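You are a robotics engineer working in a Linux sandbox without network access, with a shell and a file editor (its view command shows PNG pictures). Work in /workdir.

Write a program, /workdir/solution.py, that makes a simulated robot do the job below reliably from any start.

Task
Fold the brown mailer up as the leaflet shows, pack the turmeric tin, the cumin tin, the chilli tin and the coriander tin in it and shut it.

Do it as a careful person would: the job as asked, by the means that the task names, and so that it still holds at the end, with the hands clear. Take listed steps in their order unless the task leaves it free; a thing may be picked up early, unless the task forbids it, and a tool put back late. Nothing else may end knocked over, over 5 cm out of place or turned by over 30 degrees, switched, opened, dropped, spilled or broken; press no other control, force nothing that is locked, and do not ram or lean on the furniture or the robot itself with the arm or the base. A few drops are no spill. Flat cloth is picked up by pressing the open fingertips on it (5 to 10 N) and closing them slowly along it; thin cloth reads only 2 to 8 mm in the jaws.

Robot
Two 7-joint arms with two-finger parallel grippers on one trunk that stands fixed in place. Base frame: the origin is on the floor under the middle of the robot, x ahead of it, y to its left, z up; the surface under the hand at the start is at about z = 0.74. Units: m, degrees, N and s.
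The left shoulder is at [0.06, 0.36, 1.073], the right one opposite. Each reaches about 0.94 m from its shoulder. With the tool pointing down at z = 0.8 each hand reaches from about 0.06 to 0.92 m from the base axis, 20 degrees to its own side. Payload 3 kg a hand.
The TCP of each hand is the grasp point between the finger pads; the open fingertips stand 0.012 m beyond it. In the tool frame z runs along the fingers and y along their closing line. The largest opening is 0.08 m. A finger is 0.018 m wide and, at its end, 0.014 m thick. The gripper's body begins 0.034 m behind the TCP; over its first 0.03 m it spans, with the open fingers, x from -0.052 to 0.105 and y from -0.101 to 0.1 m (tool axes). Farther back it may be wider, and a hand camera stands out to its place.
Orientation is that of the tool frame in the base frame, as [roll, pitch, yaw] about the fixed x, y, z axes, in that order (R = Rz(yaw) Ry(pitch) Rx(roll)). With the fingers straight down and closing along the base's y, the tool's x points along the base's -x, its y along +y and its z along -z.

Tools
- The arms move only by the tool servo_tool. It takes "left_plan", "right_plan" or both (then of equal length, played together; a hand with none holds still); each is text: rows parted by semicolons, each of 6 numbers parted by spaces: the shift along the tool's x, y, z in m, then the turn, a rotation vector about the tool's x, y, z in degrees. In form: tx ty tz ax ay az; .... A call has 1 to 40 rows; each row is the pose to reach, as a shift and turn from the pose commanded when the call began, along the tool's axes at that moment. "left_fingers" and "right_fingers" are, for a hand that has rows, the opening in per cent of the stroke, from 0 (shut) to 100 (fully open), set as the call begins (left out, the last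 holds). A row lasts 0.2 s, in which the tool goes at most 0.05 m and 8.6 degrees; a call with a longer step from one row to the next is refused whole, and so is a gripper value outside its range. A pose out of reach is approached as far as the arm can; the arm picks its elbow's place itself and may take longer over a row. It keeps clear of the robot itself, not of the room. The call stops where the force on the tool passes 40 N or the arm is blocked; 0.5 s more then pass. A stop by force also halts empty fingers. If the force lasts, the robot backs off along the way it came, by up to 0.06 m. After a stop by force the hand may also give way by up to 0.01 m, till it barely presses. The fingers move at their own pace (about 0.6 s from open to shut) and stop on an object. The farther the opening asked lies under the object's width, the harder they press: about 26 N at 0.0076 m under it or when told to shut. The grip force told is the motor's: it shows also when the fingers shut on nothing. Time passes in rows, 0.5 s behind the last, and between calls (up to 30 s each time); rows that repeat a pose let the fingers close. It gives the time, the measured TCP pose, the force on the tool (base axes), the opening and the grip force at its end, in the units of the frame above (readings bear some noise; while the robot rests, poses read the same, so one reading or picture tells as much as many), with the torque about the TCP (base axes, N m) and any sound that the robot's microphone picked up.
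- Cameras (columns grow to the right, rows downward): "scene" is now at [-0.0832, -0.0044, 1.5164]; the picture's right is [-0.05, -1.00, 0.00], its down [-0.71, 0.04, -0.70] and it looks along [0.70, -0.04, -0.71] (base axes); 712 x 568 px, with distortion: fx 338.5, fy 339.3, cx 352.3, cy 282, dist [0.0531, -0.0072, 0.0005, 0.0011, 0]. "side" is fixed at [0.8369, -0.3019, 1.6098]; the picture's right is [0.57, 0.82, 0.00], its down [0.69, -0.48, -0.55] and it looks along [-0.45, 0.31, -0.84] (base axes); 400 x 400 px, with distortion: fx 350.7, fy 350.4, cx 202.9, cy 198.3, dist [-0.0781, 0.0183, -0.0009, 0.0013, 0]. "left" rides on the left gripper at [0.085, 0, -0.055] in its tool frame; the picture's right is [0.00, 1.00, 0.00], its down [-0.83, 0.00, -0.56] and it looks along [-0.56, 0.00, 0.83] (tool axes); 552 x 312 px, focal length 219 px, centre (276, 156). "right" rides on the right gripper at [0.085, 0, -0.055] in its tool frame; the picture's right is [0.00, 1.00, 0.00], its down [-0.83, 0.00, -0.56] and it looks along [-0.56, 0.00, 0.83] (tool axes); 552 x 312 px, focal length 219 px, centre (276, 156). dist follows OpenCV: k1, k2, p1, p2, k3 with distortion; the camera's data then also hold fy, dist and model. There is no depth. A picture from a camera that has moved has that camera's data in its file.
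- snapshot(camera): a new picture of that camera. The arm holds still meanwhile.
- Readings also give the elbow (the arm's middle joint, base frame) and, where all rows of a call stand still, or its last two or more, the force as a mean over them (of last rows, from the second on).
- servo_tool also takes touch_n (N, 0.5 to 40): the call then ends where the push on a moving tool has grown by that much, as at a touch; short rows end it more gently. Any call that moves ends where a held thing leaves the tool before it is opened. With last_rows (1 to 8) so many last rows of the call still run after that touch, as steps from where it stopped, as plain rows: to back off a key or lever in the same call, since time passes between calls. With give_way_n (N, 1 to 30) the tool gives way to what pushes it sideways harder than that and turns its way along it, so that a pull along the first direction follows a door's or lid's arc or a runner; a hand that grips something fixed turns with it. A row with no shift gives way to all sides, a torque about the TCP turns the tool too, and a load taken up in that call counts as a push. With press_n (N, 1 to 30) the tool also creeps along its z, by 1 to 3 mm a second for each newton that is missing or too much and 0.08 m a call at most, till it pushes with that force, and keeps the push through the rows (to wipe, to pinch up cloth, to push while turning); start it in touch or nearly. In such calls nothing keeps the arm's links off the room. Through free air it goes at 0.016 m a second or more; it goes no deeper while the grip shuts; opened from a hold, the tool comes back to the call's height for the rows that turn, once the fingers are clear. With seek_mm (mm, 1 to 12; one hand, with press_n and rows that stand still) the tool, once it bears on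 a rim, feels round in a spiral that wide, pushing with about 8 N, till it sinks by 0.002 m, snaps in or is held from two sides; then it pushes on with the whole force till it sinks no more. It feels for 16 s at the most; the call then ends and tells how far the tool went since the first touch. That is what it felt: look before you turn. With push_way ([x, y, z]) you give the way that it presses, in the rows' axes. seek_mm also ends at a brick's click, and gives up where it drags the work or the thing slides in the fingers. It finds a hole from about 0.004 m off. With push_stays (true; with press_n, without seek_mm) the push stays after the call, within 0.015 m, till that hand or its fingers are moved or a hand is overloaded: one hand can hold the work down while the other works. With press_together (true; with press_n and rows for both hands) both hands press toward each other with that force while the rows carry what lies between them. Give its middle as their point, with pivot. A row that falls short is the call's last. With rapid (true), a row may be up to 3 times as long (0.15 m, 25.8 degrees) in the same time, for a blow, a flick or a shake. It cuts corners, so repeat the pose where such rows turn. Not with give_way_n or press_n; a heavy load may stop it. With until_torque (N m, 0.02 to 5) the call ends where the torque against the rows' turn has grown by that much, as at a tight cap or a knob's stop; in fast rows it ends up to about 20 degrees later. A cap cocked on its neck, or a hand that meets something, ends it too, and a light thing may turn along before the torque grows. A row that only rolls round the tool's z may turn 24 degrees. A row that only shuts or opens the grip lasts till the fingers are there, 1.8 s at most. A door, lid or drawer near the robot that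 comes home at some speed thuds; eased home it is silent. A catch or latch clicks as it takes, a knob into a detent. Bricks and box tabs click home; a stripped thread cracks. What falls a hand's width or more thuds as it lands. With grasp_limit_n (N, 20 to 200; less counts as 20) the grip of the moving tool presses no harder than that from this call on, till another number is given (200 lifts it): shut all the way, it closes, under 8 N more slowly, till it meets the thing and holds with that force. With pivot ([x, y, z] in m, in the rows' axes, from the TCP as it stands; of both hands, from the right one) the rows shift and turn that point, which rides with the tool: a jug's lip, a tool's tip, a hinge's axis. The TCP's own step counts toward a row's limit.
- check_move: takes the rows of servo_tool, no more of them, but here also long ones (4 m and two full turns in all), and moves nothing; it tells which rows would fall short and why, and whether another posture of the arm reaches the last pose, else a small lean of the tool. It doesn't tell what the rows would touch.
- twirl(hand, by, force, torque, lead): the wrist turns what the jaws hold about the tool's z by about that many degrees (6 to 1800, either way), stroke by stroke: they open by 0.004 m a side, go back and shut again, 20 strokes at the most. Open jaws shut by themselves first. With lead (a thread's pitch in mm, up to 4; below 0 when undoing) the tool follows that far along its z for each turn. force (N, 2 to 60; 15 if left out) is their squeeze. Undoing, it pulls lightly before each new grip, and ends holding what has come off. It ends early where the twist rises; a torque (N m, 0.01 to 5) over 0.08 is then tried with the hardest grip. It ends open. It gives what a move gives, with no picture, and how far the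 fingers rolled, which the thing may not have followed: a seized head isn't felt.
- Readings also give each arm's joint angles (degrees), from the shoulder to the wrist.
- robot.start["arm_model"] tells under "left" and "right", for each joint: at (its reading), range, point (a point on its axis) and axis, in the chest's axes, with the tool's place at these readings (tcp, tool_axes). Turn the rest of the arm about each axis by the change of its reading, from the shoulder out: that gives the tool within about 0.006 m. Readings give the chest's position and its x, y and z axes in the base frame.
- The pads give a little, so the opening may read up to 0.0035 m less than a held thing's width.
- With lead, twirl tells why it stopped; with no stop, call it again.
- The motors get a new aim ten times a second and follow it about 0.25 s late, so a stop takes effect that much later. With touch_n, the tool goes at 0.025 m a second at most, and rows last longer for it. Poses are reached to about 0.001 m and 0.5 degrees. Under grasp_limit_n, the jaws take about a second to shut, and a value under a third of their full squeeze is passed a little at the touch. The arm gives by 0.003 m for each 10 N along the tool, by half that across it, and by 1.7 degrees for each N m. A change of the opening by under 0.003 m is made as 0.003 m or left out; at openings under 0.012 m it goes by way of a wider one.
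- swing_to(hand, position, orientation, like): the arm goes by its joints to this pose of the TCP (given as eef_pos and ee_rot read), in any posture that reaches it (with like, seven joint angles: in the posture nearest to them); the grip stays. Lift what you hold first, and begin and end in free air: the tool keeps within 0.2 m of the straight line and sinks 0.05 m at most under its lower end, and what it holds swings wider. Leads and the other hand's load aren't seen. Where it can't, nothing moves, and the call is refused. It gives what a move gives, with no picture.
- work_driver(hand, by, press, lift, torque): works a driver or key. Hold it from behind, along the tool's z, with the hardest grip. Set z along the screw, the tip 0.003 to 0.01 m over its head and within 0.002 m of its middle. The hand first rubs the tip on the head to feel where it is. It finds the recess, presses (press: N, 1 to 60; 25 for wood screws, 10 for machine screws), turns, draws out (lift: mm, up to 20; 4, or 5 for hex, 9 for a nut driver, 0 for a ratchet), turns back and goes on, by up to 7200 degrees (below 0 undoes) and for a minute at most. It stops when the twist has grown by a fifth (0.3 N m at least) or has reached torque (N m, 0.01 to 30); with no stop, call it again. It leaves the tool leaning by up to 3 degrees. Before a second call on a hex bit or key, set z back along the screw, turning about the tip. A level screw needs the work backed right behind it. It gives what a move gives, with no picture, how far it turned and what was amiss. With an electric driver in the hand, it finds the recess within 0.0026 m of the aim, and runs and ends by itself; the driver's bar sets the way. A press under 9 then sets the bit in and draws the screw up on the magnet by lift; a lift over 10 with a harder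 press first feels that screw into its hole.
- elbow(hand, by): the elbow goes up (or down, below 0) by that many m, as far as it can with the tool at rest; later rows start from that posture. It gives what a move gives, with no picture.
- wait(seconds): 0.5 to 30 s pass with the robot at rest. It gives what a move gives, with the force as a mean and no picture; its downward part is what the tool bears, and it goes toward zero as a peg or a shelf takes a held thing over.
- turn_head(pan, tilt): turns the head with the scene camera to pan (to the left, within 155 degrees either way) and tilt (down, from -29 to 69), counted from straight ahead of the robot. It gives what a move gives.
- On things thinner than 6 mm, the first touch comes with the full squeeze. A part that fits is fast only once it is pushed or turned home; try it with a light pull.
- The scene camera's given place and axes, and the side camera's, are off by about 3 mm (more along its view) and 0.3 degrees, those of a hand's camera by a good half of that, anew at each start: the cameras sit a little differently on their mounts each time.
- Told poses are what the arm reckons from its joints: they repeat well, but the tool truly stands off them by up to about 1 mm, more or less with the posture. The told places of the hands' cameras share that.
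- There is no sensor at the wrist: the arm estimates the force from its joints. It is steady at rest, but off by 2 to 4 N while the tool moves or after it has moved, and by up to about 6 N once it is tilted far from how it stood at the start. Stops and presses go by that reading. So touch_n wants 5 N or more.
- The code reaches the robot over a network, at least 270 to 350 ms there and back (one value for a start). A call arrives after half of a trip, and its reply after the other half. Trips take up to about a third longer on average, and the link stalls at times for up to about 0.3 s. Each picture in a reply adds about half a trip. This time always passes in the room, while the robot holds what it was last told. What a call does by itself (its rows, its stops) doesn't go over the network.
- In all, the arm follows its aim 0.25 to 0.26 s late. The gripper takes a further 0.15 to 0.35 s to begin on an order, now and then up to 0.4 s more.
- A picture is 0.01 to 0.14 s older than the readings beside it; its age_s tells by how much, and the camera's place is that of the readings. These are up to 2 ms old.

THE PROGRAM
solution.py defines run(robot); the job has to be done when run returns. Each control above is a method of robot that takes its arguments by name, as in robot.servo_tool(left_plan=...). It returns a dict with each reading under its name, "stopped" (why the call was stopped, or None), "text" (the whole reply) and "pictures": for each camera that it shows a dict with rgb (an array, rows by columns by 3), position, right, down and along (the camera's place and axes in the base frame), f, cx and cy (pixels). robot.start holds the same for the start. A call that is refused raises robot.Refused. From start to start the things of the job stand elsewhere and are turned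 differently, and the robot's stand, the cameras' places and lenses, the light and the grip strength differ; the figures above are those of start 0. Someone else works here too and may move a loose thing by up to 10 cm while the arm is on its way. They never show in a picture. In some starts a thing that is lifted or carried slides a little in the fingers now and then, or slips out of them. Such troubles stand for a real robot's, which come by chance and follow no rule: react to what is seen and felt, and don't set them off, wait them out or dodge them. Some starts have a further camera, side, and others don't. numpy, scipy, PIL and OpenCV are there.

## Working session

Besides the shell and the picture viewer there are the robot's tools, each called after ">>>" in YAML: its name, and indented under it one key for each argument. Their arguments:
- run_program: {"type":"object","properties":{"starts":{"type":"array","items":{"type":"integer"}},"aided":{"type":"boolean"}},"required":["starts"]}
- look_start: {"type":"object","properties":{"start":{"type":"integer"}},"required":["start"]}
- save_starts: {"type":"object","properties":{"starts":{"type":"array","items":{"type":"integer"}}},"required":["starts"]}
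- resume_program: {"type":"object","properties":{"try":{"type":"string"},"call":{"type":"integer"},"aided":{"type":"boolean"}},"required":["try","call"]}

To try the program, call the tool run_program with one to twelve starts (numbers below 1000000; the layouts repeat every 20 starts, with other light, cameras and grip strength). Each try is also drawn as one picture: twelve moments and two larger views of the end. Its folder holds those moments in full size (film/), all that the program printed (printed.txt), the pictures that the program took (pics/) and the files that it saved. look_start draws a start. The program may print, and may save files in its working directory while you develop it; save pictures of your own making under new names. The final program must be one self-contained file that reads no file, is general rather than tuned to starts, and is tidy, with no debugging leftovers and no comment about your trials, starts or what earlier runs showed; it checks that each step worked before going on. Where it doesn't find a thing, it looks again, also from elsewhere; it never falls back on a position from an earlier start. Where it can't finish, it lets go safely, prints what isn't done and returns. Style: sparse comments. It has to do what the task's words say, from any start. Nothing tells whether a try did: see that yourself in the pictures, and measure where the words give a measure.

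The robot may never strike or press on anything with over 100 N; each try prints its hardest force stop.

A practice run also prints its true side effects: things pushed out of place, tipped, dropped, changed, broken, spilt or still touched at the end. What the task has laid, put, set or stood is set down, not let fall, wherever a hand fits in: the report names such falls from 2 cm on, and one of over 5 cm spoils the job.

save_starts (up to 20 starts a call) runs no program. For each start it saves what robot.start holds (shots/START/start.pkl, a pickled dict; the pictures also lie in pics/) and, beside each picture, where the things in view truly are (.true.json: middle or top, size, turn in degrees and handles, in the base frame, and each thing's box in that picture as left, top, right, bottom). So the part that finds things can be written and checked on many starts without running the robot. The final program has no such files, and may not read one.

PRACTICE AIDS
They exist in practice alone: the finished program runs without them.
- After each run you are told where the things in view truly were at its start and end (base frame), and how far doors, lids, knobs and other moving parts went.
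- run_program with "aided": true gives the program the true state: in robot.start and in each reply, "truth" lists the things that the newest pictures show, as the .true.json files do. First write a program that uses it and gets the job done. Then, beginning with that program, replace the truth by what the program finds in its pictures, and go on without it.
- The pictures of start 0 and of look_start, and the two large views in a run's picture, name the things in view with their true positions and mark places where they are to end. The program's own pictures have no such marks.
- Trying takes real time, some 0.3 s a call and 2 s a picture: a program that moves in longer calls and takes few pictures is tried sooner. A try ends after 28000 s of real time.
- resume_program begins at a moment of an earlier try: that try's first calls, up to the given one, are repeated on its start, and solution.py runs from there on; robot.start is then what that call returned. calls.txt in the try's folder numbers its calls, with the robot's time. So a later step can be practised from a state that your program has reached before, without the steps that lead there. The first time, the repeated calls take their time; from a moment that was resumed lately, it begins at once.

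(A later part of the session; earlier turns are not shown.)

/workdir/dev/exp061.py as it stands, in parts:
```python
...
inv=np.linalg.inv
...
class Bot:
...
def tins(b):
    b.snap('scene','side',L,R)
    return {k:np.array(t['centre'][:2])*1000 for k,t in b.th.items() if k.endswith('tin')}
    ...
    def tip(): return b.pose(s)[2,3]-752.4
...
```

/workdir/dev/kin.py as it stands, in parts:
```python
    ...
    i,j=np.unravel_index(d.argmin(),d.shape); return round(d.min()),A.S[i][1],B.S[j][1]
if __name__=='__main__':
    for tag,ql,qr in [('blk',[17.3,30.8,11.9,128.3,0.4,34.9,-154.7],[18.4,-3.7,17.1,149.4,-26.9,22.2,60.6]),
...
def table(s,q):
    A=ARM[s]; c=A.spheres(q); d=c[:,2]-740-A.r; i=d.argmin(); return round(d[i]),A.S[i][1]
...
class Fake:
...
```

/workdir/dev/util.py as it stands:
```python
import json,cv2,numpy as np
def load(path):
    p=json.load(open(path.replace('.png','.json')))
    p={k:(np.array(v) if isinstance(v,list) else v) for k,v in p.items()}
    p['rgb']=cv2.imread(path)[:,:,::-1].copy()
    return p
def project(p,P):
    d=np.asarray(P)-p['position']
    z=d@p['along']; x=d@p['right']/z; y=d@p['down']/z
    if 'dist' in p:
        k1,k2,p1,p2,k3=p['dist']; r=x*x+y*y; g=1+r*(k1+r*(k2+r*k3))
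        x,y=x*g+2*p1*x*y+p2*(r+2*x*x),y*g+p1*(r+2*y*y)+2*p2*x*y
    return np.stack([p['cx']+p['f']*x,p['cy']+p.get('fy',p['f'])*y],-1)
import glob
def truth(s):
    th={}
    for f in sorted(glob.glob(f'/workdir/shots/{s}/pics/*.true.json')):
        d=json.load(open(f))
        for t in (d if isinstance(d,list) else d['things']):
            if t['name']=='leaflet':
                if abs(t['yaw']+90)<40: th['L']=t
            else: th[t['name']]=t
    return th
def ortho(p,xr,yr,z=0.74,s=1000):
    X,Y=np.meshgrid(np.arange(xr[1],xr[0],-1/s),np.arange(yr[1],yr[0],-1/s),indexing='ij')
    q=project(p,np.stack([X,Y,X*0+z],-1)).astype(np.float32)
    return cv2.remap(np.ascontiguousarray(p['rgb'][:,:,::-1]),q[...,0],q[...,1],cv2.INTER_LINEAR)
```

```bash
mkdir -p /workdir/src; cd /workdir/src; cat > a_core.py <<'E'
"""Folds the mailer, packs the four tins and shuts the lid.

Lengths are in mm and angles in degrees. The mailer's frame has its origin on the table under
the middle of the base: u runs toward the lid, v sideways (toward the hand in question), z up.
"""
import cv2
import numpy as np
from numpy.linalg import inv, norm
from scipy.spatial.transform import Rotation

L, R = 1, -1
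NAME = {L: 'left', R: 'right'}
TABLE = 740.0
TIP = 12.4
HALF = 1.3
ELBOW_UP = np.array([12, 3, -3, 144, 1, 33, -35.0])
ELBOW_OUT = np.array([-68, 25, 75, 141, -38, 40, -8.0])


class Trouble(Exception):
    """A step did not go as planned."""


def sin(a):
    return np.sin(np.radians(a))


def cos(a):
    return np.cos(np.radians(a))


def rot(axis, angle):
    return Rotation.from_euler(axis, angle, degrees=True).as_matrix()


def rigid(shift, turn=np.eye(3)):
    pose = np.eye(4)
    pose[:3, :3], pose[:3, 3] = turn, shift
    return pose


def on_table(x, y, yaw=0):
    return rigid([x, y, TABLE], rot('z', yaw))


def heading(frame):
    return np.degrees(np.arctan2(frame[1, 0], frame[0, 0]))


def raised(pose, height):
    return rigid([0, 0, height]) @ pose


WORLD = on_table(0, 0)
DOWN = rot('y', 180)


def split(s, pose):
    """A hand's pose as place, lean and yaw; the yaw is unwrapped within the wrist's range."""
    turn = pose[:3, :3] @ DOWN.T
    lean = np.cross([0, 0, 1], turn[:, 2])
    lean *= np.arctan2(norm(lean), turn[2, 2]) / max(norm(lean), 1e-9)
    yaw = heading(Rotation.from_rotvec(-lean).as_matrix() @ turn)
    return np.r_[pose[:3, 3], np.degrees(lean[:2]), (130 - s * yaw) % 360 - 130]


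def join(s, q):
    lean = Rotation.from_rotvec([q[3], q[4], 0], degrees=True).as_matrix()
    return rigid(q[:3], lean @ rot('z', -s * q[5]) @ DOWN)


class Arms:
    """Both arms, moved along lists of poses."""

    def __init__(self, robot):
        self.robot, self.reply = robot, robot.start
        self.aim = {s: self.pose(s) for s in NAME}
        self.box = WORLD
        self.clicks = 0

    def pose(self, s):
        turn = Rotation.from_euler('xyz', self.reply[NAME[s] + '_ee_rot'], degrees=True)
        return rigid(np.array(self.reply[NAME[s] + '_eef_pos']) * 1000, turn.as_matrix())

    def width(self, s):
        return self.reply[NAME[s] + '_width'] * 1000

    def tip_height(self, s):
        return self.pose(s)[2, 3] - TABLE - TIP

    def at(self, s, u, v, z, out=0, back=0, yaw=0, tip=(0, 0), frame=None):
        """The pose that puts a point of the fingertips' plane at (u, v, z).

        The hand leans out to its own side and back toward the lid. At yaw 0 its camera is toward
        the robot, at 90 outward; tip is then (toward the camera, toward the lid).
        """
        turn = rot('x', -s * out) @ rot('y', back) @ rot('z', -s * yaw) @ DOWN
        place = np.array([u, s * v, z]) - turn @ [tip[0], s * tip[1], TIP]
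        return (self.box if frame is None else frame) @ rigid(place, turn)

    def shifted(self, s, u=0, v=0, z=0, pose=None):
        return rigid(self.box[:3, :3] @ [u, s * v, z]) @ (self.aim[s] if pose is None else pose)

    def over(self, s, goal, height):
        """A way to the goal that crosses no lower than this height of the TCP."""
        return [raised(p, max(0, TABLE + height - p[2, 3])) for p in (self.aim[s], goal)] + [goal]

    def rows(self, s, way, speed, turn):
        rows, here = [], split(s, self.aim[s])
        for pose in way if isinstance(way, list) else [way]:
            step = split(s, pose) - here
            seconds = max(norm(step[:3]) / speed, (norm(step[3:5]) + abs(step[5])) / turn)
            count = max(1, int(np.ceil(seconds / 0.2 - 1e-6)))
            rows += [join(s, here + step * (i + 1) / count) for i in range(count)]
            here = here + step
        return rows

    def plan(self, s, rows):
        steps = [inv(self.aim[s]) @ pose for pose in rows]
        steps = [[*d[:3, 3] / 1000, *Rotation.from_matrix(d[:3, :3]).as_rotvec(True)] for d in steps]
        return '; '.join(' '.join(f'{x:.5f}' for x in step) for step in steps)

    def call(self, tool, **arguments):
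        try:
            self.reply = getattr(self.robot, tool)(**arguments)
        except self.robot.Refused as refusal:
            raise Trouble(f'a move was refused ({refusal})')
        self.clicks += str(self.reply.get('heard')).count('click')
        return self.reply

    def move(self, ways, speed=150, turn=40, grip=None, hold=0, soft=False, **options):
        """Plays the ways together. A stop raises Trouble or, if soft, gives False."""
        rows = {s: self.rows(s, way, speed, turn) for s, way in ways.items()}
        count = max(map(len, rows.values())) + hold
        rows = {s: way + way[-1:] * (count - len(way)) for s, way in rows.items()}
        fingers = {NAME[s] + '_fingers': width / 0.8 for s, width in (grip or {}).items()}
        for first in range(0, count, 40):
            part = {s: way[first:first + 40] for s, way in rows.items()}
            plans = {NAME[s] + '_plan': self.plan(s, way) for s, way in part.items()}
            reply = self.call('servo_tool', **plans, **fingers, **options)
            self.aim.update({s: way[-1] for s, way in part.items()})
            short = [s for s in rows if NAME[s] + ' hand out of reach' in reply['text']]
            if not (reply['stopped'] or short):
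                continue
            meant = dict(self.aim)
            self.aim.update({s: self.pose(s) for s in (NAME if reply['stopped'] else short)})
            if soft:
                return False
            if short or 'held thing left' not in reply['stopped']:
                raise Trouble(reply['stopped'] or 'a pose was out of reach')
            # Card that slides off a finger stops the call too; go on from the nearest row.
            near = min(range(first, min(count, first + 40)), key=lambda i: sum(
                norm((rows[s][i] - self.aim[s])[:3, 3]) for s in rows))
            meant.update({s: way[near:] for s, way in rows.items()})
            return self.move(meant, speed, turn, grip, **options)
        return True

    def go(self, s, way, speed=150, grip=None, **options):
        return self.move({s: way}, speed, grip=None if grip is None else {s: grip}, **options)

    def jaws(self, s, width, hold=4):
        self.go(s, self.aim[s], grip=width, hold=hold)

    def wait(self, seconds):
        self.call('wait', seconds=seconds)

    def settle(self, s, posture):
        """Brings a drifted elbow back, in stages so that the hand stays where it is."""
        place = (self.aim[s][:3, 3] / 1000).tolist()
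        turn = Rotation.from_matrix(self.aim[s][:3, :3]).as_euler('xyz', degrees=True).tolist()
        joints = np.array(self.reply[NAME[s] + '_joint angles'])
        stages = int((abs(posture - joints)[:3].max() + 25) // 35)
        for i in range(stages):
            like = joints + (posture - joints) * (i + 1) / stages
            self.call('swing_to', hand=NAME[s], position=place, orientation=turn, like=like.tolist())
            if self.reply['stopped']:
                self.aim = {s: self.pose(s) for s in NAME}
                raise Trouble(self.reply['stopped'])

    def snapshot(self, camera):
        return self.call('snapshot', camera=camera)['pictures'][camera]


E
cat > c_steps.py <<'E'
TINS = ('turmeric', 'cumin', 'chilli', 'coriander')
HINGE = np.array([54.3, 56.2])
LID = 104.5


def ray(angle):
    """In (u, z): the way of a panel that has turned this far from upright toward the front."""
    return np.array([-sin(angle), cos(angle)])


def face(angle):
    """In (u, z): the normal of that panel's outer face."""
    return np.array([cos(angle), sin(angle)])


class Job(Sight):
    """The steps of the job. s is the hand at work and -s the other one."""

    grasp = None
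    left_posture = ELBOW_OUT

    def aside(self, s, yaw=45, height=130):
        self.go(s, self.over(s, self.at(s, 520, 270, height, yaw=yaw, frame=WORLD), height), 200)

    def rest(self, s):
        goal = self.at(s, 520, 280, 150, yaw=45, frame=WORLD)
        self.go(s, [self.over(s, goal, 110)[0], goal], 220, turn=42)
        self.settle(s, self.left_posture if s == L else ELBOW_UP)

    def press(self, s, u, v, cross, grip, **lean):
        """Holds a flat panel down."""
        self.go(s, self.over(s, self.at(s, u, v, 8, **lean), cross), 200, grip)
        self.go(s, self.at(s, u, v, 4, **lean), 10)
        self.go(s, self.at(s, u, v, -4, **lean), 3)

    # Tins

    def tin_pose(self, s, place, z, yaw):
        return self.at(s, 0, 0, z, back=-10, frame=on_table(*place, -s * yaw))

    def grab(self, name):
        for _ in range(4):
            place = self.tins[name]
            s = L if place[1] > 0 else R
            others = [p for k, p in self.tins.items() if k != name]

            def room(yaw):
                line = np.array([s * sin(yaw), cos(yaw)])
                gaps = [norm(place + k * line - p) for p in others for k in (-50, -35, 35, 50)]
                return min(gaps + [48]) - abs(yaw - 20) / 30

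            yaw = max(range(-60, 121, 15), key=room)
            self.go(s, self.over(s, self.tin_pose(s, place, 50, yaw), 90), 200, 66)
            seen = self.tin_below(s, name)
            if seen is not None and norm(seen - place) < 20:
                self.go(s, self.tin_pose(s, seen, 36, yaw), 40)
                self.go(s, self.tin_pose(s, seen, 15.4, yaw), 18)
                self.jaws(s, 0)
                if self.width(s) > 30:
                    return s, yaw
                self.go(s, raised(self.aim[s], 40), 60, 66)
            self.rest(s)
            self.find_tins()
        raise Trouble(f'the {name} tin could not be gripped')

    def set_down(self, s, pose):
        self.go(s, raised(pose, 4), 18)
        self.go(s, pose, 6)
        self.jaws(s, 45, 3)

    def park_tins(self):
        """Sets the tins in the far corners, clear of the blank and the hands."""
        for _ in range(9):
            self.find_tins()
            todo = [k for k, p in self.tins.items() if abs(p[1]) < 280 or p[0] < self.edge + 335]
            if not todo:
                return
            name = max(todo, key=lambda k: self.tins[k][0])
            s, yaw = self.grab(name)
            others = [p for k, p in self.tins.items() if k != name]
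            spots = [np.array([self.edge + x, s * y]) for x in (375, 345) for y in range(290, 400, 10)]
            spot = max(spots, key=lambda q: min([norm(q - p) for p in others] + [78]))
            self.go(s, raised(self.aim[s], 36), 80)
            self.go(s, self.tin_pose(s, spot, 51, 0))
            self.go(s, self.tin_pose(s, spot, 26, 0), 50)
            self.set_down(s, self.tin_pose(s, spot, 15, 0))
            self.go(s, raised(self.aim[s], 40), 80)
            self.rest(s)
        raise Trouble('the tins could not be moved aside')

    def pack(self, name, side, rear):
        s, _ = self.grab(name)

        def at(u, z):
            return self.at(s, u, 30 * s * side, z, back=-10)

        u = 5 if rear else -20
        outside = self.at(s, -90, 210, 100, back=-10)
        self.go(s, [raised(self.aim[s], 80), outside, at(-45, 100), at(-15, 90), at(min(u, -15), 50),
                    at(u, 36)], 130)
        self.set_down(s, at(u, 17.6))
        self.go(s, at(u, 36), 40)
        if rear:
            self.go(s, at(-28, 36), 40, 0, hold=2)
            self.go(s, at(-28, 19), 18)
            self.go(s, at(-4, 19), 25)
        self.go(s, [at(-15, 50), at(-25, 90), outside], 130)
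        self.rest(s)

    # Front wall

    def drag_to_edge(self):
        """Slides the blank till its front wall overhangs the table."""
        goal = on_table(self.edge + 88.5, 60, -3)
        for _ in range(8):
            start = self.box
            change = inv(start) @ goal
            x, y = (goal - start)[:2, 3]
            if abs(x) < 6 and abs(y) < 20 and abs(heading(change)) < 3:
                return
            travel = {s: (change @ [0, s * 122, 0, 1])[:2] - [0, s * 122] for s in NAME}
            # The card follows only three quarters of the fingers' way.
            share = min(1, 70 / max(map(norm, travel.values()))) / 0.74
            spots = {s: [0, s * 122] - 0.13 * share * travel[s] for s in NAME}

            def at(s, z, done=0):
                frame = start @ rigid(change[:3, 3] * done, rot('z', heading(change) * done))
                return self.at(s, spots[s][0], s * spots[s][1], z, yaw=80, frame=frame)

            self.move({s: self.over(s, at(s, 8), 60) for s in NAME}, 200, grip={L: 0, R: 0})
            self.move({s: at(s, 4) for s in NAME}, 10)
            self.move({s: at(s, 0) for s in NAME}, 3)
            self.move({s: [at(s, 0, t) for t in np.linspace(0, share, 5)[1:]] for s in NAME}, 35)
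            self.move({s: raised(self.aim[s], 70) for s in NAME})
            self.look()
        raise Trouble('the blank could not be slid to the edge')

    def raise_front(self):
        def ramp(u, z, lean=30):
            return self.at(R, u, 68, z, back=-lean, yaw=180, tip=(9, 0))

        def arc(a, r, du=0, dz=0):
            return ramp(-54 - r * cos(a) - HALF * sin(a) + du, HALF + r * sin(a) - HALF * cos(a) + dz)

        self.aside(L, 130, 70)
        self.aside(R, 150, 100)
        self.go(R, [self.at(R, -60, 68, 80, yaw=180), ramp(-115, 30)], 200, 0)
        self.go(R, ramp(-110, -10), 60)
        self.press(L, 25, 55, 60, 80, back=22, yaw=180, tip=(9, 0))
        self.go(R, ramp(-102, -10), 10)
        self.go(R, [arc(a, 54.5, 6.5 + min(a, 20) / 10, -10) for a in range(0, 51, 5)], 25)
        # Every crease is folded well past its place and held, since card springs back.
        self.go(R, [arc(a, 42) for a in range(62, 141, 6)], 40)
        self.go(R, [arc(145, 42), arc(151, 42)], 10)
        self.wait(25)
        self.go(R, [arc(a, 42) for a in range(139, 40, -12)] + [ramp(-115, 40), ramp(-115, 75, 10)], 80)
        self.aside(L, 90, 90)
        self.go(R, self.at(R, -20, 108, 120, yaw=150), 200)
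        self.aside(R, 90)

    def held(self, tilt=0, wall=90, dz=0):
        """The pose of the hand on the front wall, with the base tipped up about its rear crease."""
        s, v, out = self.grasp
        crease = rigid([54 - 108 * cos(tilt), 0, HALF + 108 * sin(tilt) + dz], rot('y', wall + tilt - 90))
        return self.at(s, 0, v, 36.7, out=out, yaw=90, frame=self.box @ crease)

    def take_front(self, s, v=60, out=12):
        self.grasp = s, v, out
        goal = self.held(wall=self.angle['front'] + 1)
        near = self.shifted(s, u=-10, pose=goal)
        self.go(s, self.over(s, self.shifted(s, u=-35, z=40, pose=near), 90)[:2]
                + [raised(near, 40), near], 150, 40)
        self.go(s, goal, 40, 22)
        self.jaws(s, 0)
        if not 1.5 < self.width(s) < 5:
            raise Trouble('the front wall is not in the jaws')
        self.go(s, self.held(dz=0.3), turn=20)

    def carry(self, x, y):
        self.box = on_table(x, y)
        self.go(self.grasp[0], self.held(dz=0.5), 60, turn=25)

    def let_go(self):
        s = self.grasp[0]
        self.go(s, self.held(wall=88, dz=0.3), turn=25)
        self.go(s, self.shifted(s, u=-8), 15, 36)
        self.go(s, [self.shifted(s, z=45), self.shifted(s, u=-35, z=50)])
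        self.grasp = None

    # Back wall

    def bend_back(self):
        """Tips the base up against the pinned back wall, so that the lid then stands off the table."""
        self.aside(L, 150, 90)
        self.press(L, 70, 62, 60, 0, back=15, out=10, yaw=180, tip=(9, 14))
        self.go(R, [self.held(a, max(84, 90 - a)) for a in range(5, 55, 5)], 50)
        self.wait(10)
        self.go(R, [self.held(a, 86) for a in range(49, 29, -5)], 50)
        self.go(L, [self.shifted(L, z=40), self.shifted(L, 20, 140, 100)], 120)
        self.go(R, [self.held(a, max(86, 90 - a)) for a in range(25, -1, -5)], 50)

    def raise_back(self):
        def behind(a, du=0):
            if a < 90:
                u, z = 54 + 208.5 * cos(a) + HALF, 208.5 * sin(a) - 20.5
            else:
                u, z = 54 + 188 * cos(a) + HALF * sin(a), HALF + 188 * sin(a) - HALF * cos(a)
            return self.at(R, u + du, 30, z, tip=(9, 0))

        self.press(L, 0, 194, 70, 50, yaw=90)
        if self.grasp:
            self.let_go()
        self.go(R, [self.at(R, 100, 150, 170, yaw=45), self.at(R, 255, 30, 150)], 200)
        self.go(R, behind(28, 12), 100, 0)
        self.go(R, [behind(a) for a in (*range(28, 93, 4), *range(100, 149, 4))], 80)
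        self.wait(30)
        self.go(R, [behind(a) for a in range(140, 75, -8)], 120)
        self.go(R, [self.at(R, 125, 30, 190), self.at(R, 100, 250, 230, yaw=45)], 200)
        self.go(L, self.shifted(L, z=90))

    # Ears

    def touching(self, s, point, normal, **lean):
        """The pose in which the shut fingertips touch a panel at a point of its mid-plane."""
        axes = self.at(s, 0, 0, 0, frame=WORLD, **lean)[:3, :3]
        x, y, _ = abs(axes.T @ (normal * [1, s, 1]))
        return self.at(s, *(point + normal * (9 * x + 14 * y + HALF)), **lean)

    def on_ear(self, s, end, a, wall, reach, z, **lean):
        turn = rot('y', end * (90 - wall))
        point = [54 * end, 0, HALF] + turn @ [-end * reach * sin(a), 89 + reach * cos(a), z]
        return self.touching(s, point, turn @ [end * cos(a), sin(a), 0], **lean)

    def fold_front_ear(self, s):
        def at(a):
            return self.on_ear(s, -1, a, 90, 32, 30, out=12, yaw=-20)

        self.go(s, self.over(s, at(-26), 90), 200, 0)
        self.go(s, [at(a) for a in range(-10, 161, 10)], 50, hold=5)
        self.go(s, [at(135), raised(at(135), 60)], 100)

    def fold_back_ear(self, s):
        def at(a):
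            out, back, yaw, z, reach, wall = (np.interp(a, (-14, 10, 45, 85, 125), row) for row in (
                (44, 44, 43, 28, 28), (5, 2, -6, -12, -11), (60, 62, 76, 70, 48),
                (33, 32, 30, 33, 27), (44, 44, 44, 44, 37), (79, 81, 83, 81, 77)))
            return self.on_ear(s, 1, a, wall, reach, z, out=out, back=back, yaw=yaw)

        # Leaning back, the holding hand props the lid.
        self.go(-s, self.held(wall=99), turn=20)
        self.go(s, [self.shifted(s, 0, 45, 30, at(-14)), at(-14)], 120, 0)
        self.go(s, [at(a) for a in range(-5, 126, 10)], 50)
        self.wait(10)
        self.go(s, [at(105), at(90), self.shifted(s, 0, 60, 30, at(90))], 100)
        self.go(-s, self.held(), turn=20)
        self.go(s, self.shifted(s, v=60, z=60))

    # Side walls

    @staticmethod
    def curl(a, reach):
        """(v, z) on the inner wall, rolled this far over the top of the upright outer wall."""
        return (93 - 6 * sin(a / 2) - reach * sin(a) + HALF * cos(a),
                56.3 + 6 * cos(a / 2) + reach * cos(a) + HALF * sin(a))

    def squeeze_side(self, s, stages):
        for a, out in stages:
            v, z = self.curl(a, 38)
            width = (96 - v) / cos(out)
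            self.go(s, self.at(s, -8, v, max(z, 22), out=out, tip=(0, -width / 2)), 40, width)

    def roll_side(self, s):
        def under(v, z):
            return self.at(s, -34, v, z, out=30, yaw=90, tip=(-9, 0))

        def arc(a):
            yaw, r = np.interp(a, [45, 75], [90, 45]), np.interp(a, [10, 50], [105, 94])
            v, z = 93 + r * cos(a) + HALF * sin(a), HALF + r * sin(a) - HALF * cos(a)
            edge = 9 * sin(yaw) + 14 * cos(yaw)
            return self.at(s, -34, v + edge * cos(30), z - edge * sin(30), out=30, yaw=yaw)

        def inner_finger(v, z, offset, out=25):
            return self.at(s, -8, v, z, out=out, tip=(0, -offset))

        def tipped(share):
            return self.held(22 * share, 90 - 2.75 * share)

        # Tipping the box lifts the flat side, and lowering it lays the side on a finger.
        self.go(s, self.over(s, under(225, 25), 100), 200, 0)
        self.go(-s, [tipped(t) for t in (0.2, 0.4, 0.6, 0.8, 1)], 50)
        self.go(s, [under(222, 13), under(201, 13)], 40)
        shares = 0.8, 0.6, 0.4, 0.2, 0
        self.move({-s: [tipped(t) for t in shares], s: [under(198 + 3 * t, 16 - 3 * t) for t in shares]}, 50)
        self.go(-s, self.held(dz=-3), 10)
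        self.go(s, [arc(a) for a in range(10, 81, 5)], 40)
        self.go(s, inner_finger(98, 86, 14), 40, turn=30)
        self.go(s, inner_finger(*self.curl(35, 42), 50), 20, 72, hold=3)
        self.go(s, [inner_finger(*self.curl(60, 42), 50), inner_finger(*self.curl(80, 36), 36)], 40)
        self.go(s, inner_finger(*self.curl(90, 38), 29, 20), 40, 58)
        self.squeeze_side(s, ((100, 16), (115, 10)))

    def on_lid(self, s, a):
        return self.at(s, 69.3 + 180 * cos(a), 60, 180 * sin(a), out=12, yaw=90)

    def prop_lid(self, s):
        """Leaves the front wall and pushes the back wall upright, so that its ear lies low."""
        self.jaws(s, 30, 2)
        self.grasp = None
        self.go(s, [self.shifted(s, z=45)] + [self.at(s, u, v, 235, out=12, yaw=90)
                                              for u, v in ((-54, 70), (165, 60))], 200)
        self.go(s, self.at(s, 165, 60, 175, out=12, yaw=90), 120, 0)
        self.go(s, [self.on_lid(s, a) for a in np.linspace(70, 96, 6)], 50)

    def leave_lid(self, s):
        self.go(s, [self.on_lid(s, 75), self.at(s, 165, 200, 200, out=12, yaw=90)], 120)

    def lock_side(self, s):
        """Pinches the double wall, then presses its top with the palm till the tabs click."""
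        def at(z, roll=0):
            return self.at(s, -8, 90.5 + 20 * sin(roll), z, out=-roll)

        def rock(depths, done):
            for depth in depths:
                z = (self.tip_height(s) if self.width(s) < 10 else min(self.tip_height(s), 13.5)) - depth
                self.go(s, [at(z, roll) for roll in (0, 3, 0.5, 2.5)], 10, turn=6, soft=True)
                if done():
                    return True
            self.go(s, at(self.tip_height(s)), 10)
            return False

        def clicked():
            return self.clicks > 0

        self.squeeze_side(s, ((130, 3), (145, 0), (160, 0)))
        self.clicks = 0
        for _ in range(4):
            self.go(s, at(19), 20)
            for _ in range(6):
                self.jaws(s, 0, 5)
                if self.width(s) < 10.5 or clicked():
                    break
                self.go(s, [at(21, -3), at(21, 3), at(19)], 10, turn=10)
                if self.width(s) < 10.5 or clicked():
                    break
                self.jaws(s, self.width(s) + 4, 2)
            if self.width(s) < 10.5 and rock([7], clicked):
                break
            self.jaws(s, 10.6, 10)
            if rock([7, 10, 12], clicked):
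                break
            self.jaws(s, 16, 3)
        self.go(s, at(self.tip_height(s)), 10)
        self.jaws(s, 16)
        home = rock([8, 11, 12.5], lambda: self.tip_height(s) < 11.6)
        self.go(s, at(21), 40, 30, hold=4)
        self.go(s, self.shifted(s, z=70))
        return home or clicked()

    # Wings, tuck flap and lid

    def on_wing(self, s, a, offset, reach=34, z=122):
        return self.at(s, HINGE[0] - 1 - reach * sin(a) + HALF * cos(a), 82.2 + reach * cos(a) + HALF * sin(a),
                       z, out=75, yaw=90, tip=(0, -offset))

    def take_tuck(self, s):
        def at(z):
            return self.at(s, HINGE[0] - 1, -25, z, yaw=90)

        self.go(s, [self.at(s, 0, 200, 225, yaw=80), at(225)], 200, 70)
        self.go(s, at(188), 60)
        self.jaws(s, 0, 5)
        if not 1.5 < self.width(s) < 5:
            raise Trouble('the tuck flap is not in the jaws')

    def fold_wing(self, s, stages):
        """Rolls the wing onto the lid, with the rear finger behind the lid."""
        start = self.on_wing(s, -20, 44)
        self.go(s, [self.at(s, 20, 270, 150, out=35, yaw=80), self.shifted(s, 0, 50, 15, start), start], 150, 60)
        self.go(s, [self.on_wing(s, a, 44) for a in range(0, 61, 15)]
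                + [self.on_wing(s, a, 30) for a in (85, 100, 115)], 50)
        for a, reach, z in stages:
            width = reach * sin(a) + 4.5
            self.go(s, self.on_wing(s, a, width / 2, reach, z), 40, width, hold=1)

    def leave_wing(self, s):
        self.go(s, self.on_wing(s, 135, 25), 40, 50)
        self.go(s, [self.on_wing(s, 110, 25), self.on_wing(s, 80, 25), self.at(s, 30, 190, 135, out=70, yaw=90),
                    self.at(s, 20, 270, 170, out=20, yaw=60)], 120)

    def crease_tuck(self, s):
        def at(a, offset, reach):
            u, z = HINGE + [-1, LID] + reach * ray(a) + HALF * face(a)
            return self.at(s, u, -25, z, yaw=90, tip=(0, offset))

        self.jaws(s, 80, 3)
        self.go(s, [at(a, 40, 35) for a in range(0, 91, 15)] + [at(a, 54, 32) for a in (95, 106, 118)], 45)
        self.go(s, [at(85, 54, 32), raised(at(118, 54, 32), 70)], 100)

    def pin_box(self, s):
        def at(z, v=97):
            return self.at(s, -10, v, z, out=35, yaw=90)

        self.go(s, [at(120, 190), at(64)], 150, 50)
        self.go(s, at(59), 10)
        self.go(s, at(49), 4)

    def shut_lid(self, s, gap=43.5, tuck=112):
        """Straddles the tuck's crease: the front finger bends the tuck in as the rear one drives the lid."""
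        def on_top(a, reach, back):
            u, z = HINGE + reach * ray(a) + HALF * face(a)
            return self.at(s, u, -15, z, back=back, out=8, yaw=90, tip=(9, gap / 2))

        def straddle(a):
            back = np.interp(a, [0, 50, 72], [25, 0, -12])
            front = HALF * face(a) + gap * np.array([-cos(back), sin(back)]) - LID * ray(a)
            return on_top(a, (HALF - front @ face(a + tuck)) / (ray(a) @ face(a + tuck)), back)

        start = straddle(0)
        self.go(s, [self.at(s, 0, 200, 235, yaw=80), self.shifted(s, 5, 0, 75, start),
                    self.shifted(s, 4, 0, 48, start)], 150, gap)
        self.go(s, [self.shifted(s, 3, 0, 25, start)] + [straddle(a) for a in range(0, 73, 4)], 30)
        self.go(s, [on_top(73, 70, -5), on_top(75, 82, -5)], 20, gap + 6)
        self.go(s, [on_top(a, 82, -5) for a in (82, 87, 91.5)], 15)
        self.wait(20)
        self.go(s, raised(self.aim[s], 20), 15)
        self.go(s, raised(self.aim[s], 60))

    # The whole job

    def clear_view(self):
        for s in NAME:
            self.rest(s)
        self.look()

    def hold_front(self, s):
        if self.grasp and self.grasp[0] == s:
            return
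        if self.grasp:
            self.let_go()
        self.clear_view()
        self.take_front(s)
        self.carry(500, 0)
        self.look()

    def fold_up(self):
        self.drag_to_edge()
        self.raise_front()
        self.clear_view()
        self.take_front(R, 65, 0)
        self.carry(min(500, self.edge + 160), -40)
        self.look()
        self.bend_back()
        self.look()
        self.raise_back()
        for s, folds in ((R, [self.fold_back_ear]), (L, [self.fold_back_ear, self.fold_front_ear]),
                         (R, [self.fold_front_ear])):
            self.hold_front(-s)
            for fold in folds:
                fold(s)
            self.rest(s)
            self.look()
        self.roll_side(R)
        self.prop_lid(L)
        if not self.lock_side(R):
            raise Trouble('right side not locked')
        self.leave_lid(L)
        self.hold_front(R)
        self.roll_side(L)
        self.let_go()
        self.rest(R)
        if not self.lock_side(L):
            raise Trouble('left side not locked')

    def pack_all(self):
        self.left_posture = ELBOW_UP
        self.clear_view()
        for name, side, rear in zip(TINS, (L, L, R, R), (True, False, True, False)):
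            self.find_tins()
            self.pack(name, side, rear)
            self.look()

    def close_up(self):
        self.take_tuck(R)
        self.fold_wing(L, ((130, 34, 122), (145, 28, 128), (152, 18, 135)))
        self.crease_tuck(R)
        self.rest(R)
        self.look()
        self.fold_wing(R, ((130, 34, 122), (145, 34, 122), (160, 34, 122)))
        for s in (R, L):
            self.leave_wing(s)
        self.clear_view()
        self.pin_box(R)
        self.shut_lid(L)
        self.go(R, self.shifted(R, v=30, z=50))
        self.clear_view()

    def work(self):
        for s in NAME:
            self.rest(s)
        self.survey()
        self.park_tins()
        self.calibrate()
        self.fold_up()
        self.pack_all()
        self.close_up()


def run(robot):
    job = Job(robot)
    try:
        job.work()
    except Trouble as trouble:
        print('Not done:', trouble)
E
cd ../dev; python3 - <<'E'
from util import *
import pickle
E=[]
for k in range(20):
    st=pickle.load(open(f'/workdir/shots/{k}/start.pkl','rb')); p=st['pictures']['scene']
    p={a:(np.array(v) if isinstance(v,list) else v) for a,v in p.items()}
    o=ortho(p,(.15,.45),(-.45,.4),s=1000).astype(np.float32)
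    g=np.median(o[...,1],axis=1); d=g[:-6]-g[6:]; i=np.argmax(d); t=truth(k)
    E.append(450-i-3); print(k,450-i-3,t['L']['centre'][0] if 'L' in t else None,t['brown mailer']['centre'],t['brown mailer']['yaw']+90,np.round(st['left_eef_pos'],2),np.round(st['right_eef_pos'],2))
print(E,list(st.keys()),{a:v for a,v in p.items() if a!='rgb'})
E
```

```text
0 294 0.779 [0.42, 0.064, 0.741] -7.0 [0.59 0.34 1.05] [ 0.64 -0.22  1.04]
1 293 0.784 [0.427, -0.111, 0.741] -13.0 [0.68 0.15 1.01] [ 0.53 -0.31  1.05]
2 297 None [0.437, -0.029, 0.741] 21.0 [0.55 0.18 1.08] [ 0.52 -0.29  1.01]
3 164 None [0.397, 0.011, 0.741] 3.0 [0.51 0.18 1.02] [ 0.48 -0.2   1.  ]
4 161 None [0.402, 0.088, 0.741] -23.0 [0.47 0.27 0.97] [ 0.55 -0.19  1.05]
5 173 None [0.503, -0.003, 0.741] 22.0 [0.58 0.22 1.  ] [ 0.61 -0.27  1.01]
6 241 None [0.38, -0.076, 0.741] -23.0 [0.51 0.16 1.04] [ 0.47 -0.27  0.98]
7 166 None [0.484, 0.061, 0.741] -3.0 [0.47 0.2  1.04] [ 0.59 -0.19  1.04]
8 236 0.735 [0.36, -0.059, 0.741] 16.0 [0.53 0.23 0.98] [ 0.57 -0.35  1.02]
9 242 0.724 [0.376, -0.033, 0.741] -3.0 [0.62 0.28 1.08] [ 0.56 -0.23  1.08]
10 163 0.78 [0.447, -0.077, 0.741] -10.0 [0.59 0.13 1.08] [ 0.49 -0.31  1.07]
11 162 None [0.473, -0.011, 0.741] 30.0 [0.58 0.23 1.01] [ 0.51 -0.23  1.04]
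12 341 0.821 [0.498, -0.035, 0.741] 29.0 [0.58 0.19 1.04] [ 0.56 -0.26  1.03]
13 166 0.779 [0.426, -0.087, 0.741] -35.0 [0.53 0.15 1.03] [ 0.53 -0.39  1.01]
14 160 None [0.527, -0.041, 0.741] 33.0 [0.51 0.23 1.03] [ 0.59 -0.32  0.99]
15 168 0.785 [0.424, 0.042, 0.741] 8.0 [0.5  0.28 1.06] [ 0.52 -0.17  1.06]
16 156 None [0.543, -0.066, 0.741] 5.0 [0.56 0.2  1.04] [ 0.46 -0.26  1.02]
17 163 None [0.524, 0.019, 0.741] -18.0 [0.61 0.21 1.03] [ 0.55 -0.21  1.08]
18 161 0.778 [0.39, 0.014, 0.741] 15.0 [0.61 0.3  1.01] [ 0.61 -0.24  1.02]
19 296 0.78 [0.416, -0.037, 0.741] -36.0 [0.61 0.2  1.06] [ 0.57 -0.38  1.04]
[np.int64(294), np.int64(293), np.int64(297), np.int64(164), np.int64(161), np.int64(173), np.int64(241), np.int64(166), np.int64(236), np.int64(242), np.int64(163), np.int64(162), np.int64(341), np.int64(166), np.int64(160), np.int64(168), np.int64(156), np.int64(163), np.int64(161), np.int64(296)] ['stopped', 'text', 'time', 'left_eef_pos', 'left_ee_rot', 'left_force', 'left_wrist_torque', 'left_width', 'left_finger_force', 'left_joint angles', 'left_elbow', 'right_eef_pos', 'right_ee_rot', 'right_force', 'right_wrist_torque', 'right_width', 'right_finger_force', 'right_joint angles', 'right_elbow', 'chest position', 'chest axes', 'head pan, tilt', 'pictures', 'arm_model'] {'position': array([-0.089 , -0.0073,  1.5078]), 'right': array([-0.0961, -0.9954,  0.    ]), 'down': array([-0.7813,  0.0755, -0.6195]), 'along': array([ 0.6167, -0.0596, -0.785 ]), 'f': 350.7, 'cx': 352.3, 'cy': 282.0, 'fy': 351.5, 'dist': array([ 0.0531, -0.0072,  0.0005,  0.0011,  0.    ]), 'model': 'radial', 'age_s': 0.032}
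```

```bash
cd /workdir/src; python3 - <<'E'
s=open('c_steps.py').read()
s=s.replace("frame=self.box @ crease)","frame=self.held_frame @ crease)")
s=s.replace("""        self.grasp = s, v, out
""","""        self.grasp, self.held_frame = (s, v, out), self.box
""")
s=s.replace("""        self.box = on_table(x, y)
        self.go(self.grasp[0]""","""        self.box, self.held_frame = on_table(x, y), on_table(x, y) @ inv(self.box) @ self.held_frame
        self.go(self.grasp[0]""")
s=s.replace("    def drag_to_edge(self):",'''    def calibrate(self):
        """Looks at the flat blank with the hands turned three ways, which shows how the cameras sit."""
        views = []
        for u, v, yaw in ((20, 190, 50), (20, 190, 130), (60, 190, -20)):
            frame = on_table(max(self.box[0, 3], 420), 0)
            self.move({s: self.at(s, u, v, 130, yaw=yaw, frame=frame) for s in NAME}, grip={L: 0, R: 0})
            views += self.views()
        self.fit_cameras(views)

    def drag_to_edge(self):''')
open('c_steps.py','w').write(s)
E
cat > b_truth.py <<'E'
class Sight(Arms):
    """dev stand-in: takes the pictures, but believes the truth"""
    def views(self, cams=('scene', 'left', 'right')):
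        return [self.snapshot(c) for c in cams]
    def look(self):
        self.views(); self.box = true_box(self); self.angle = dict(TRUE)
    def fit_cameras(self, views): pass
    def survey(self):
        self.look(); p = self.views(['scene'])[0]
        X, Y = np.meshgrid(np.arange(440, 200, -1.), np.arange(-450, 400, 4.), indexing='ij')
        d = np.stack([X, Y, X * 0 + 740], -1) - np.array(p['position']) * 1000
        z = d @ p['along']; x = d @ p['right'] / z; y = d @ p['down'] / z; r = x * x + y * y; g = 1 + r * (p['dist'][0] + r * p['dist'][1])
        o = cv2.remap(np.ascontiguousarray(p['rgb'][..., 1]), (p['cx'] + p['f'] * x * g).astype('f'), (p['cy'] + p['fy'] * y * g).astype('f'), 1)
        g = np.median(o.astype(float), axis=1); self.edge = 440 - np.argmax(g[:-6] - g[6:]) - 3; log('edge', self.edge)
    def find_tins(self):
        self.views(); self.tins = {k: v[:2] for k, v in TRUE_TINS.items()}
    def tin_below(self, s, name):
        self.views([NAME[s]]); return TRUE_TINS[name][:2]


E
cat > z_dev.py <<'E'


# ---- dev layer ----
import json, sys, functools
LOG = open('log.txt', 'w'); REC = open('rec.jsonl', 'w')
def log(*a): print(*a, file=LOG, flush=True)
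np.set_printoptions(precision=1, suppress=True, linewidth=200)
SHORT = {'front wall': 'front', 'back wall': 'back', 'lid': 'lid', 'tuck flap': 'tuck'}
for _s in 'left', 'right':
    SHORT.update({f'{_s} {k}': _s[0] + v for k, v in {'front ear': 'fe', 'back ear': 'be', 'outer wall': 'ow', 'wall top': 'wt', 'inner wall': 'iw', 'lid wing': 'lw'}.items()})
TRUE = {k: 0. for k in SHORT.values()}; TRUE_TINS = {}; THINGS = {}; FRESH = {}; SHOWN = dict(TRUE); DEV = dict(n=0, pic=0, f=0, depth=0, fine=set(), box=None)
PIV = {'': (0, 0), 'left outer wall': (0, 93.24), 'right outer wall': (0, -93.24), 'front wall': (-54.2, 0), 'back wall': (54.2, 0)}
def note(o):
    now = {t['name'].replace('brown mailer', '').strip(): t for t in o.get('truth', [])}
    THINGS.update(now)
    for k, t in now.items():
        FRESH[k] = DEV['n']
        if k in SHORT: TRUE[SHORT[k]] = t['now']
        if k.endswith(' tin'):
            p = np.array(t['centre']) * 1000; TRUE_TINS[k[:-4]] = p
def true_box(job):
    if '' not in THINGS: return job.box
    t = THINGS['']; ks = [k for k in PIV if FRESH.get(k, -9) >= FRESH[''] - 3]
    a = np.array([PIV[k] for k in ks]) @ [1, 1j]; c = np.array([THINGS[k].get('pivot', t['centre'])[:2] for k in ks]) @ [1000, 1000j]
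    w = t['yaw'] + 90
    if len(ks) > 2: w = np.clip(np.degrees(np.angle(((c - c.mean()) * (a - a.mean()).conj()).sum())), w - .5, w + .5)
    p = c.mean() - np.exp(1j * np.radians(w)) * a.mean()
    return on_table(p.real, p.imag, w)
def xyw(F): return np.r_[F[:2, 3], heading(F)]
def changes():
    out = ' '.join(f'{k}={v:.0f}' + ('?' if FRESH.get([a for a in SHORT if SHORT[a] == k][0], 0) < DEV['n'] - 3 else '') for k, v in TRUE.items() if abs(v - SHOWN[k]) > 2.5)
    SHOWN.update({k: v for k, v in TRUE.items() if abs(v - SHOWN[k]) > 2.5}); return out
def where():
    f = sys._getframe(2); out = []
    while f:
        if f.f_code.co_name in STEPS or f.f_code.co_name in ('rock',): out.append(f'{f.f_code.co_name}+{f.f_lineno - f.f_code.co_firstlineno}')
        f = f.f_back
    return out
_call = Arms.call
def call(self, tool, **a):
    DEV['n'] += 1; o = _call(self, tool, **a); note(o); w = where()
    F = {s: np.array(o[NAME[s] + '_force']) for s in NAME}; DEV['f'] = max(DEV['f'], *map(norm, F.values()))
    if tool == 'snapshot':
        DEV['pic'] += 1
        print(json.dumps(dict(pic=DEV['pic'], n=DEV['n'], cam=a['camera'], where=w, box=xyw(true_box(self)).tolist(), tilt=THINGS.get('', {}).get('tilt'), prior=xyw(self.box).tolist(), angle=TRUE, tins={k: v.tolist() for k, v in TRUE_TINS.items()},
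            reply={k: v for k, v in o.items() if k.startswith(('left', 'right'))}), default=lambda x: np.array(x).tolist()), file=REC, flush=True)
    bad = o['stopped'] or 'out of reach' in o['text']
    if tool != 'snapshot' and (bad or o.get('heard') or (w and any(x.split('+')[0] in DEV['fine'] for x in w))):
        hs = [s for s in NAME if NAME[s] + '_plan' in a]; tab = ''
        if any('lock_side' in x for x in w) and hs and THINGS:
            q = np.cumsum([TRUE[NAME[hs[0]][0] + k] for k in ('ow', 'wt', 'iw')])
            tab = 'tab %.1f %.1f tip %.1f' % (93.24 + np.dot([55.15, 6.7, 56.1], cos(q)), 1.3 + np.dot([55.15, 6.7, 56.1], sin(q)), self.tip_height(hs[0]))
        log(f'   [{DEV["n"]}]', w[0] if w else '', *[f'{NAME[s][0]} F{np.round(F[s]).astype(int)} w{self.width(s):.1f}' for s in hs], tab, changes(), (o['stopped'] or '')[:110], 'SHORT' if 'out of reach' in o['text'] else '', o.get('heard') or '')
    return o
Arms.call = call
STEPS = 'grab park_tins pack calibrate drag_to_edge raise_front take_front carry let_go bend_back raise_back fold_front_ear fold_back_ear roll_side prop_lid leave_lid lock_side take_tuck fold_wing leave_wing crease_tuck pin_box shut_lid'.split()
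QUIET = 'let_go leave_lid grab carry calibrate'.split()
def state(job):
    return {k: v for k, v in vars(job).items() if k not in ('robot', 'reply')}
def traced(name, fn):
    @functools.wraps(fn)
    def inner(self, *a, **k):
        import pickle
        n0 = DEV['n']; pickle.dump((state(self), TRUE, TRUE_TINS), open(f'state{n0}.pkl', 'wb')); DEV['f'] = 0
        try: return fn(self, *a, **k)
        finally:
            e = xyw(inv(self.box) @ true_box(self)); c = changes(); off = abs(e).max() > 1.4 and FRESH.get('', 0) >= DEV['n'] - 3
            if name not in QUIET or c or off:
                log(f'{n0}', name, *[NAME[x][0] if isinstance(x, int) and not isinstance(x, bool) and x in NAME else x for x in a[:1]], f't{self.reply["time"]:.0f}', f'F{DEV["f"]:.0f}' if DEV['f'] > 20 else '', f'off{e}' if off else '', c)
    return inner
for _n in STEPS:
    if hasattr(Job, _n): setattr(Job, _n, traced(_n, getattr(Job, _n)))
def resume(robot, blob, n):
    import pickle, base64
    st, tr, tt = pickle.loads(base64.b64decode(blob)); job = Job(robot); vars(job).update(st); TRUE.update(tr); SHOWN.update(tr); TRUE_TINS.update(tt); DEV['n'] = n; note(robot.start)
    return job
_print = print
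def finish(job):
    try: job.views()
    except Exception: pass
    log('END', xyw(true_box(job)), ' '.join(f'{k}={v:.0f}' for k, v in TRUE.items()), {k[:3]: np.round((inv(true_box(job)) @ [*p, 1])[:3]).astype(int).tolist() for k, p in TRUE_TINS.items()})
_work = Job.work
def work(self):
    note(self.reply)
    try: _work(self)
    except Trouble as t: log('TROUBLE', t); raise
    finally: finish(self)
Job.work = work
E
cat > /workdir/dev/b.py <<'E'
#!/usr/bin/env python3
"""b.py truth|sight|final [fine=a,b] [RUN CALL  (body of the resumed main on stdin; j is the job)]"""
import sys,glob,base64,textwrap
a=sys.argv[1:]; mode=a.pop(0); rd=lambda f:open('/workdir/src/'+f).read()
src=rd('a_core.py')+rd('b_truth.py' if mode=='truth' else 'b_sight.py')+rd('c_steps.py')
if mode!='final':
    src+=rd('z_dev.py')
    if a and a[0].startswith('fine='): src+=f"DEV['fine']=set({a.pop(0)[5:].split(',')})\n"
    if a:
        d=glob.glob(f'/workdir/runs/{a[0]}*')[0]; blob=base64.b64encode(open(f'{d}/state{a[1]}.pkl','rb').read())
        src+=f"def run(robot):\n    j=resume(robot,{blob},{a[1]})\n    try:\n"+textwrap.indent(sys.stdin.read(),' '*8)+"    except Trouble as t: log('TROUBLE',t)\n    finish(j)\n"
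compile(src,'s','exec'); open('/workdir/solution.py','w').write(src)
E
chmod +x /workdir/dev/b.py; cat > /workdir/dev/lg.sh <<'E'
#!/bin/bash
for d in $(ls -d /workdir/runs/*/ | tail -${1:-1}); do echo "== $(basename $d)"; cut -c1-330 $d/log.txt | sed 's/  */ /g; s/\[ /[/g; s/stopped in row//' | awk '{ if ($0 ~ /^ /) printf "\n%s",$0; else printf " | %s",$0 } END{print ""}'; tail -5 $d/printed.txt; done
E
cd /workdir; dev/b.py truth fine=rock,lock_side
cat > dev/dry.py <<'E'
# dry run of the whole job on the kinematic model: clearances per step
import sys,numpy as np
import kin
rd=lambda f:open('/workdir/src/'+f).read()
G={}; exec(rd('a_core.py'),G)
class Sight(G['Arms']):
    def views(s,*a): return []
    def look(s): pass
    def fit_cameras(s,v): pass
    def width(s,h): return 3
    def find_tins(s): pass
G['Sight']=Sight; exec(rd('c_steps.py'),G); Job=G['Job']; on_table=G['on_table']
def make(edge):
    f=kin.Fake(); f.Refused=KeyError; j=Job(f); j.edge=edge; j.angle=dict(front=86); return f,j
def report(f,name):
    r=f.report()
    if r and (r[1][0]<20 or r[3]<15 or r[5][0]<8 or r[7][0]<5 or r[9]<20): print('  ',name,*r)
if __name__=='__main__':
  for edge in map(int,sys.argv[1:]):
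    f,j=make(edge); print(edge)
    for n in 'rest calibrate raise_front take_front carry let_go bend_back raise_back fold_front_ear fold_back_ear roll_side prop_lid leave_lid take_tuck fold_wing leave_wing crease_tuck pin_box shut_lid'.split():
        def w(*a,n=n,fn=getattr(j,n),**k):
            r=fn(*a,**k); report(f,n+str(a[:1])); return r
        setattr(j,n,w)
    j.lock_side=lambda s:(j.go(s,j.at(s,-8,90,19)),j.go(s,j.shifted(s,z=70)),report(f,'lock'),1)
    def drag(): j.box=on_table(edge+88.5,60,-3)
    j.drag_to_edge=drag; j.box=on_table(edge+130,0,0)
    j.clear_view(); j.calibrate(); j.fold_up(); j.left_posture=G['ELBOW_UP']; j.clear_view(); j.close_up()
E
cd dev; time python3 dry.py 230 390
```

```text
230
   raise_front() arms (32, 'body', 'cam') stand 9 joint (14, 4, 'r') table (9, 'box') wall 74
   let_go() arms (157, 'box', 'box') stand 114 joint (7, 4, 'r') table (41, 'body') wall 106
390
real	0m8.915s
user	0m8.351s
sys	0m0.102s
```

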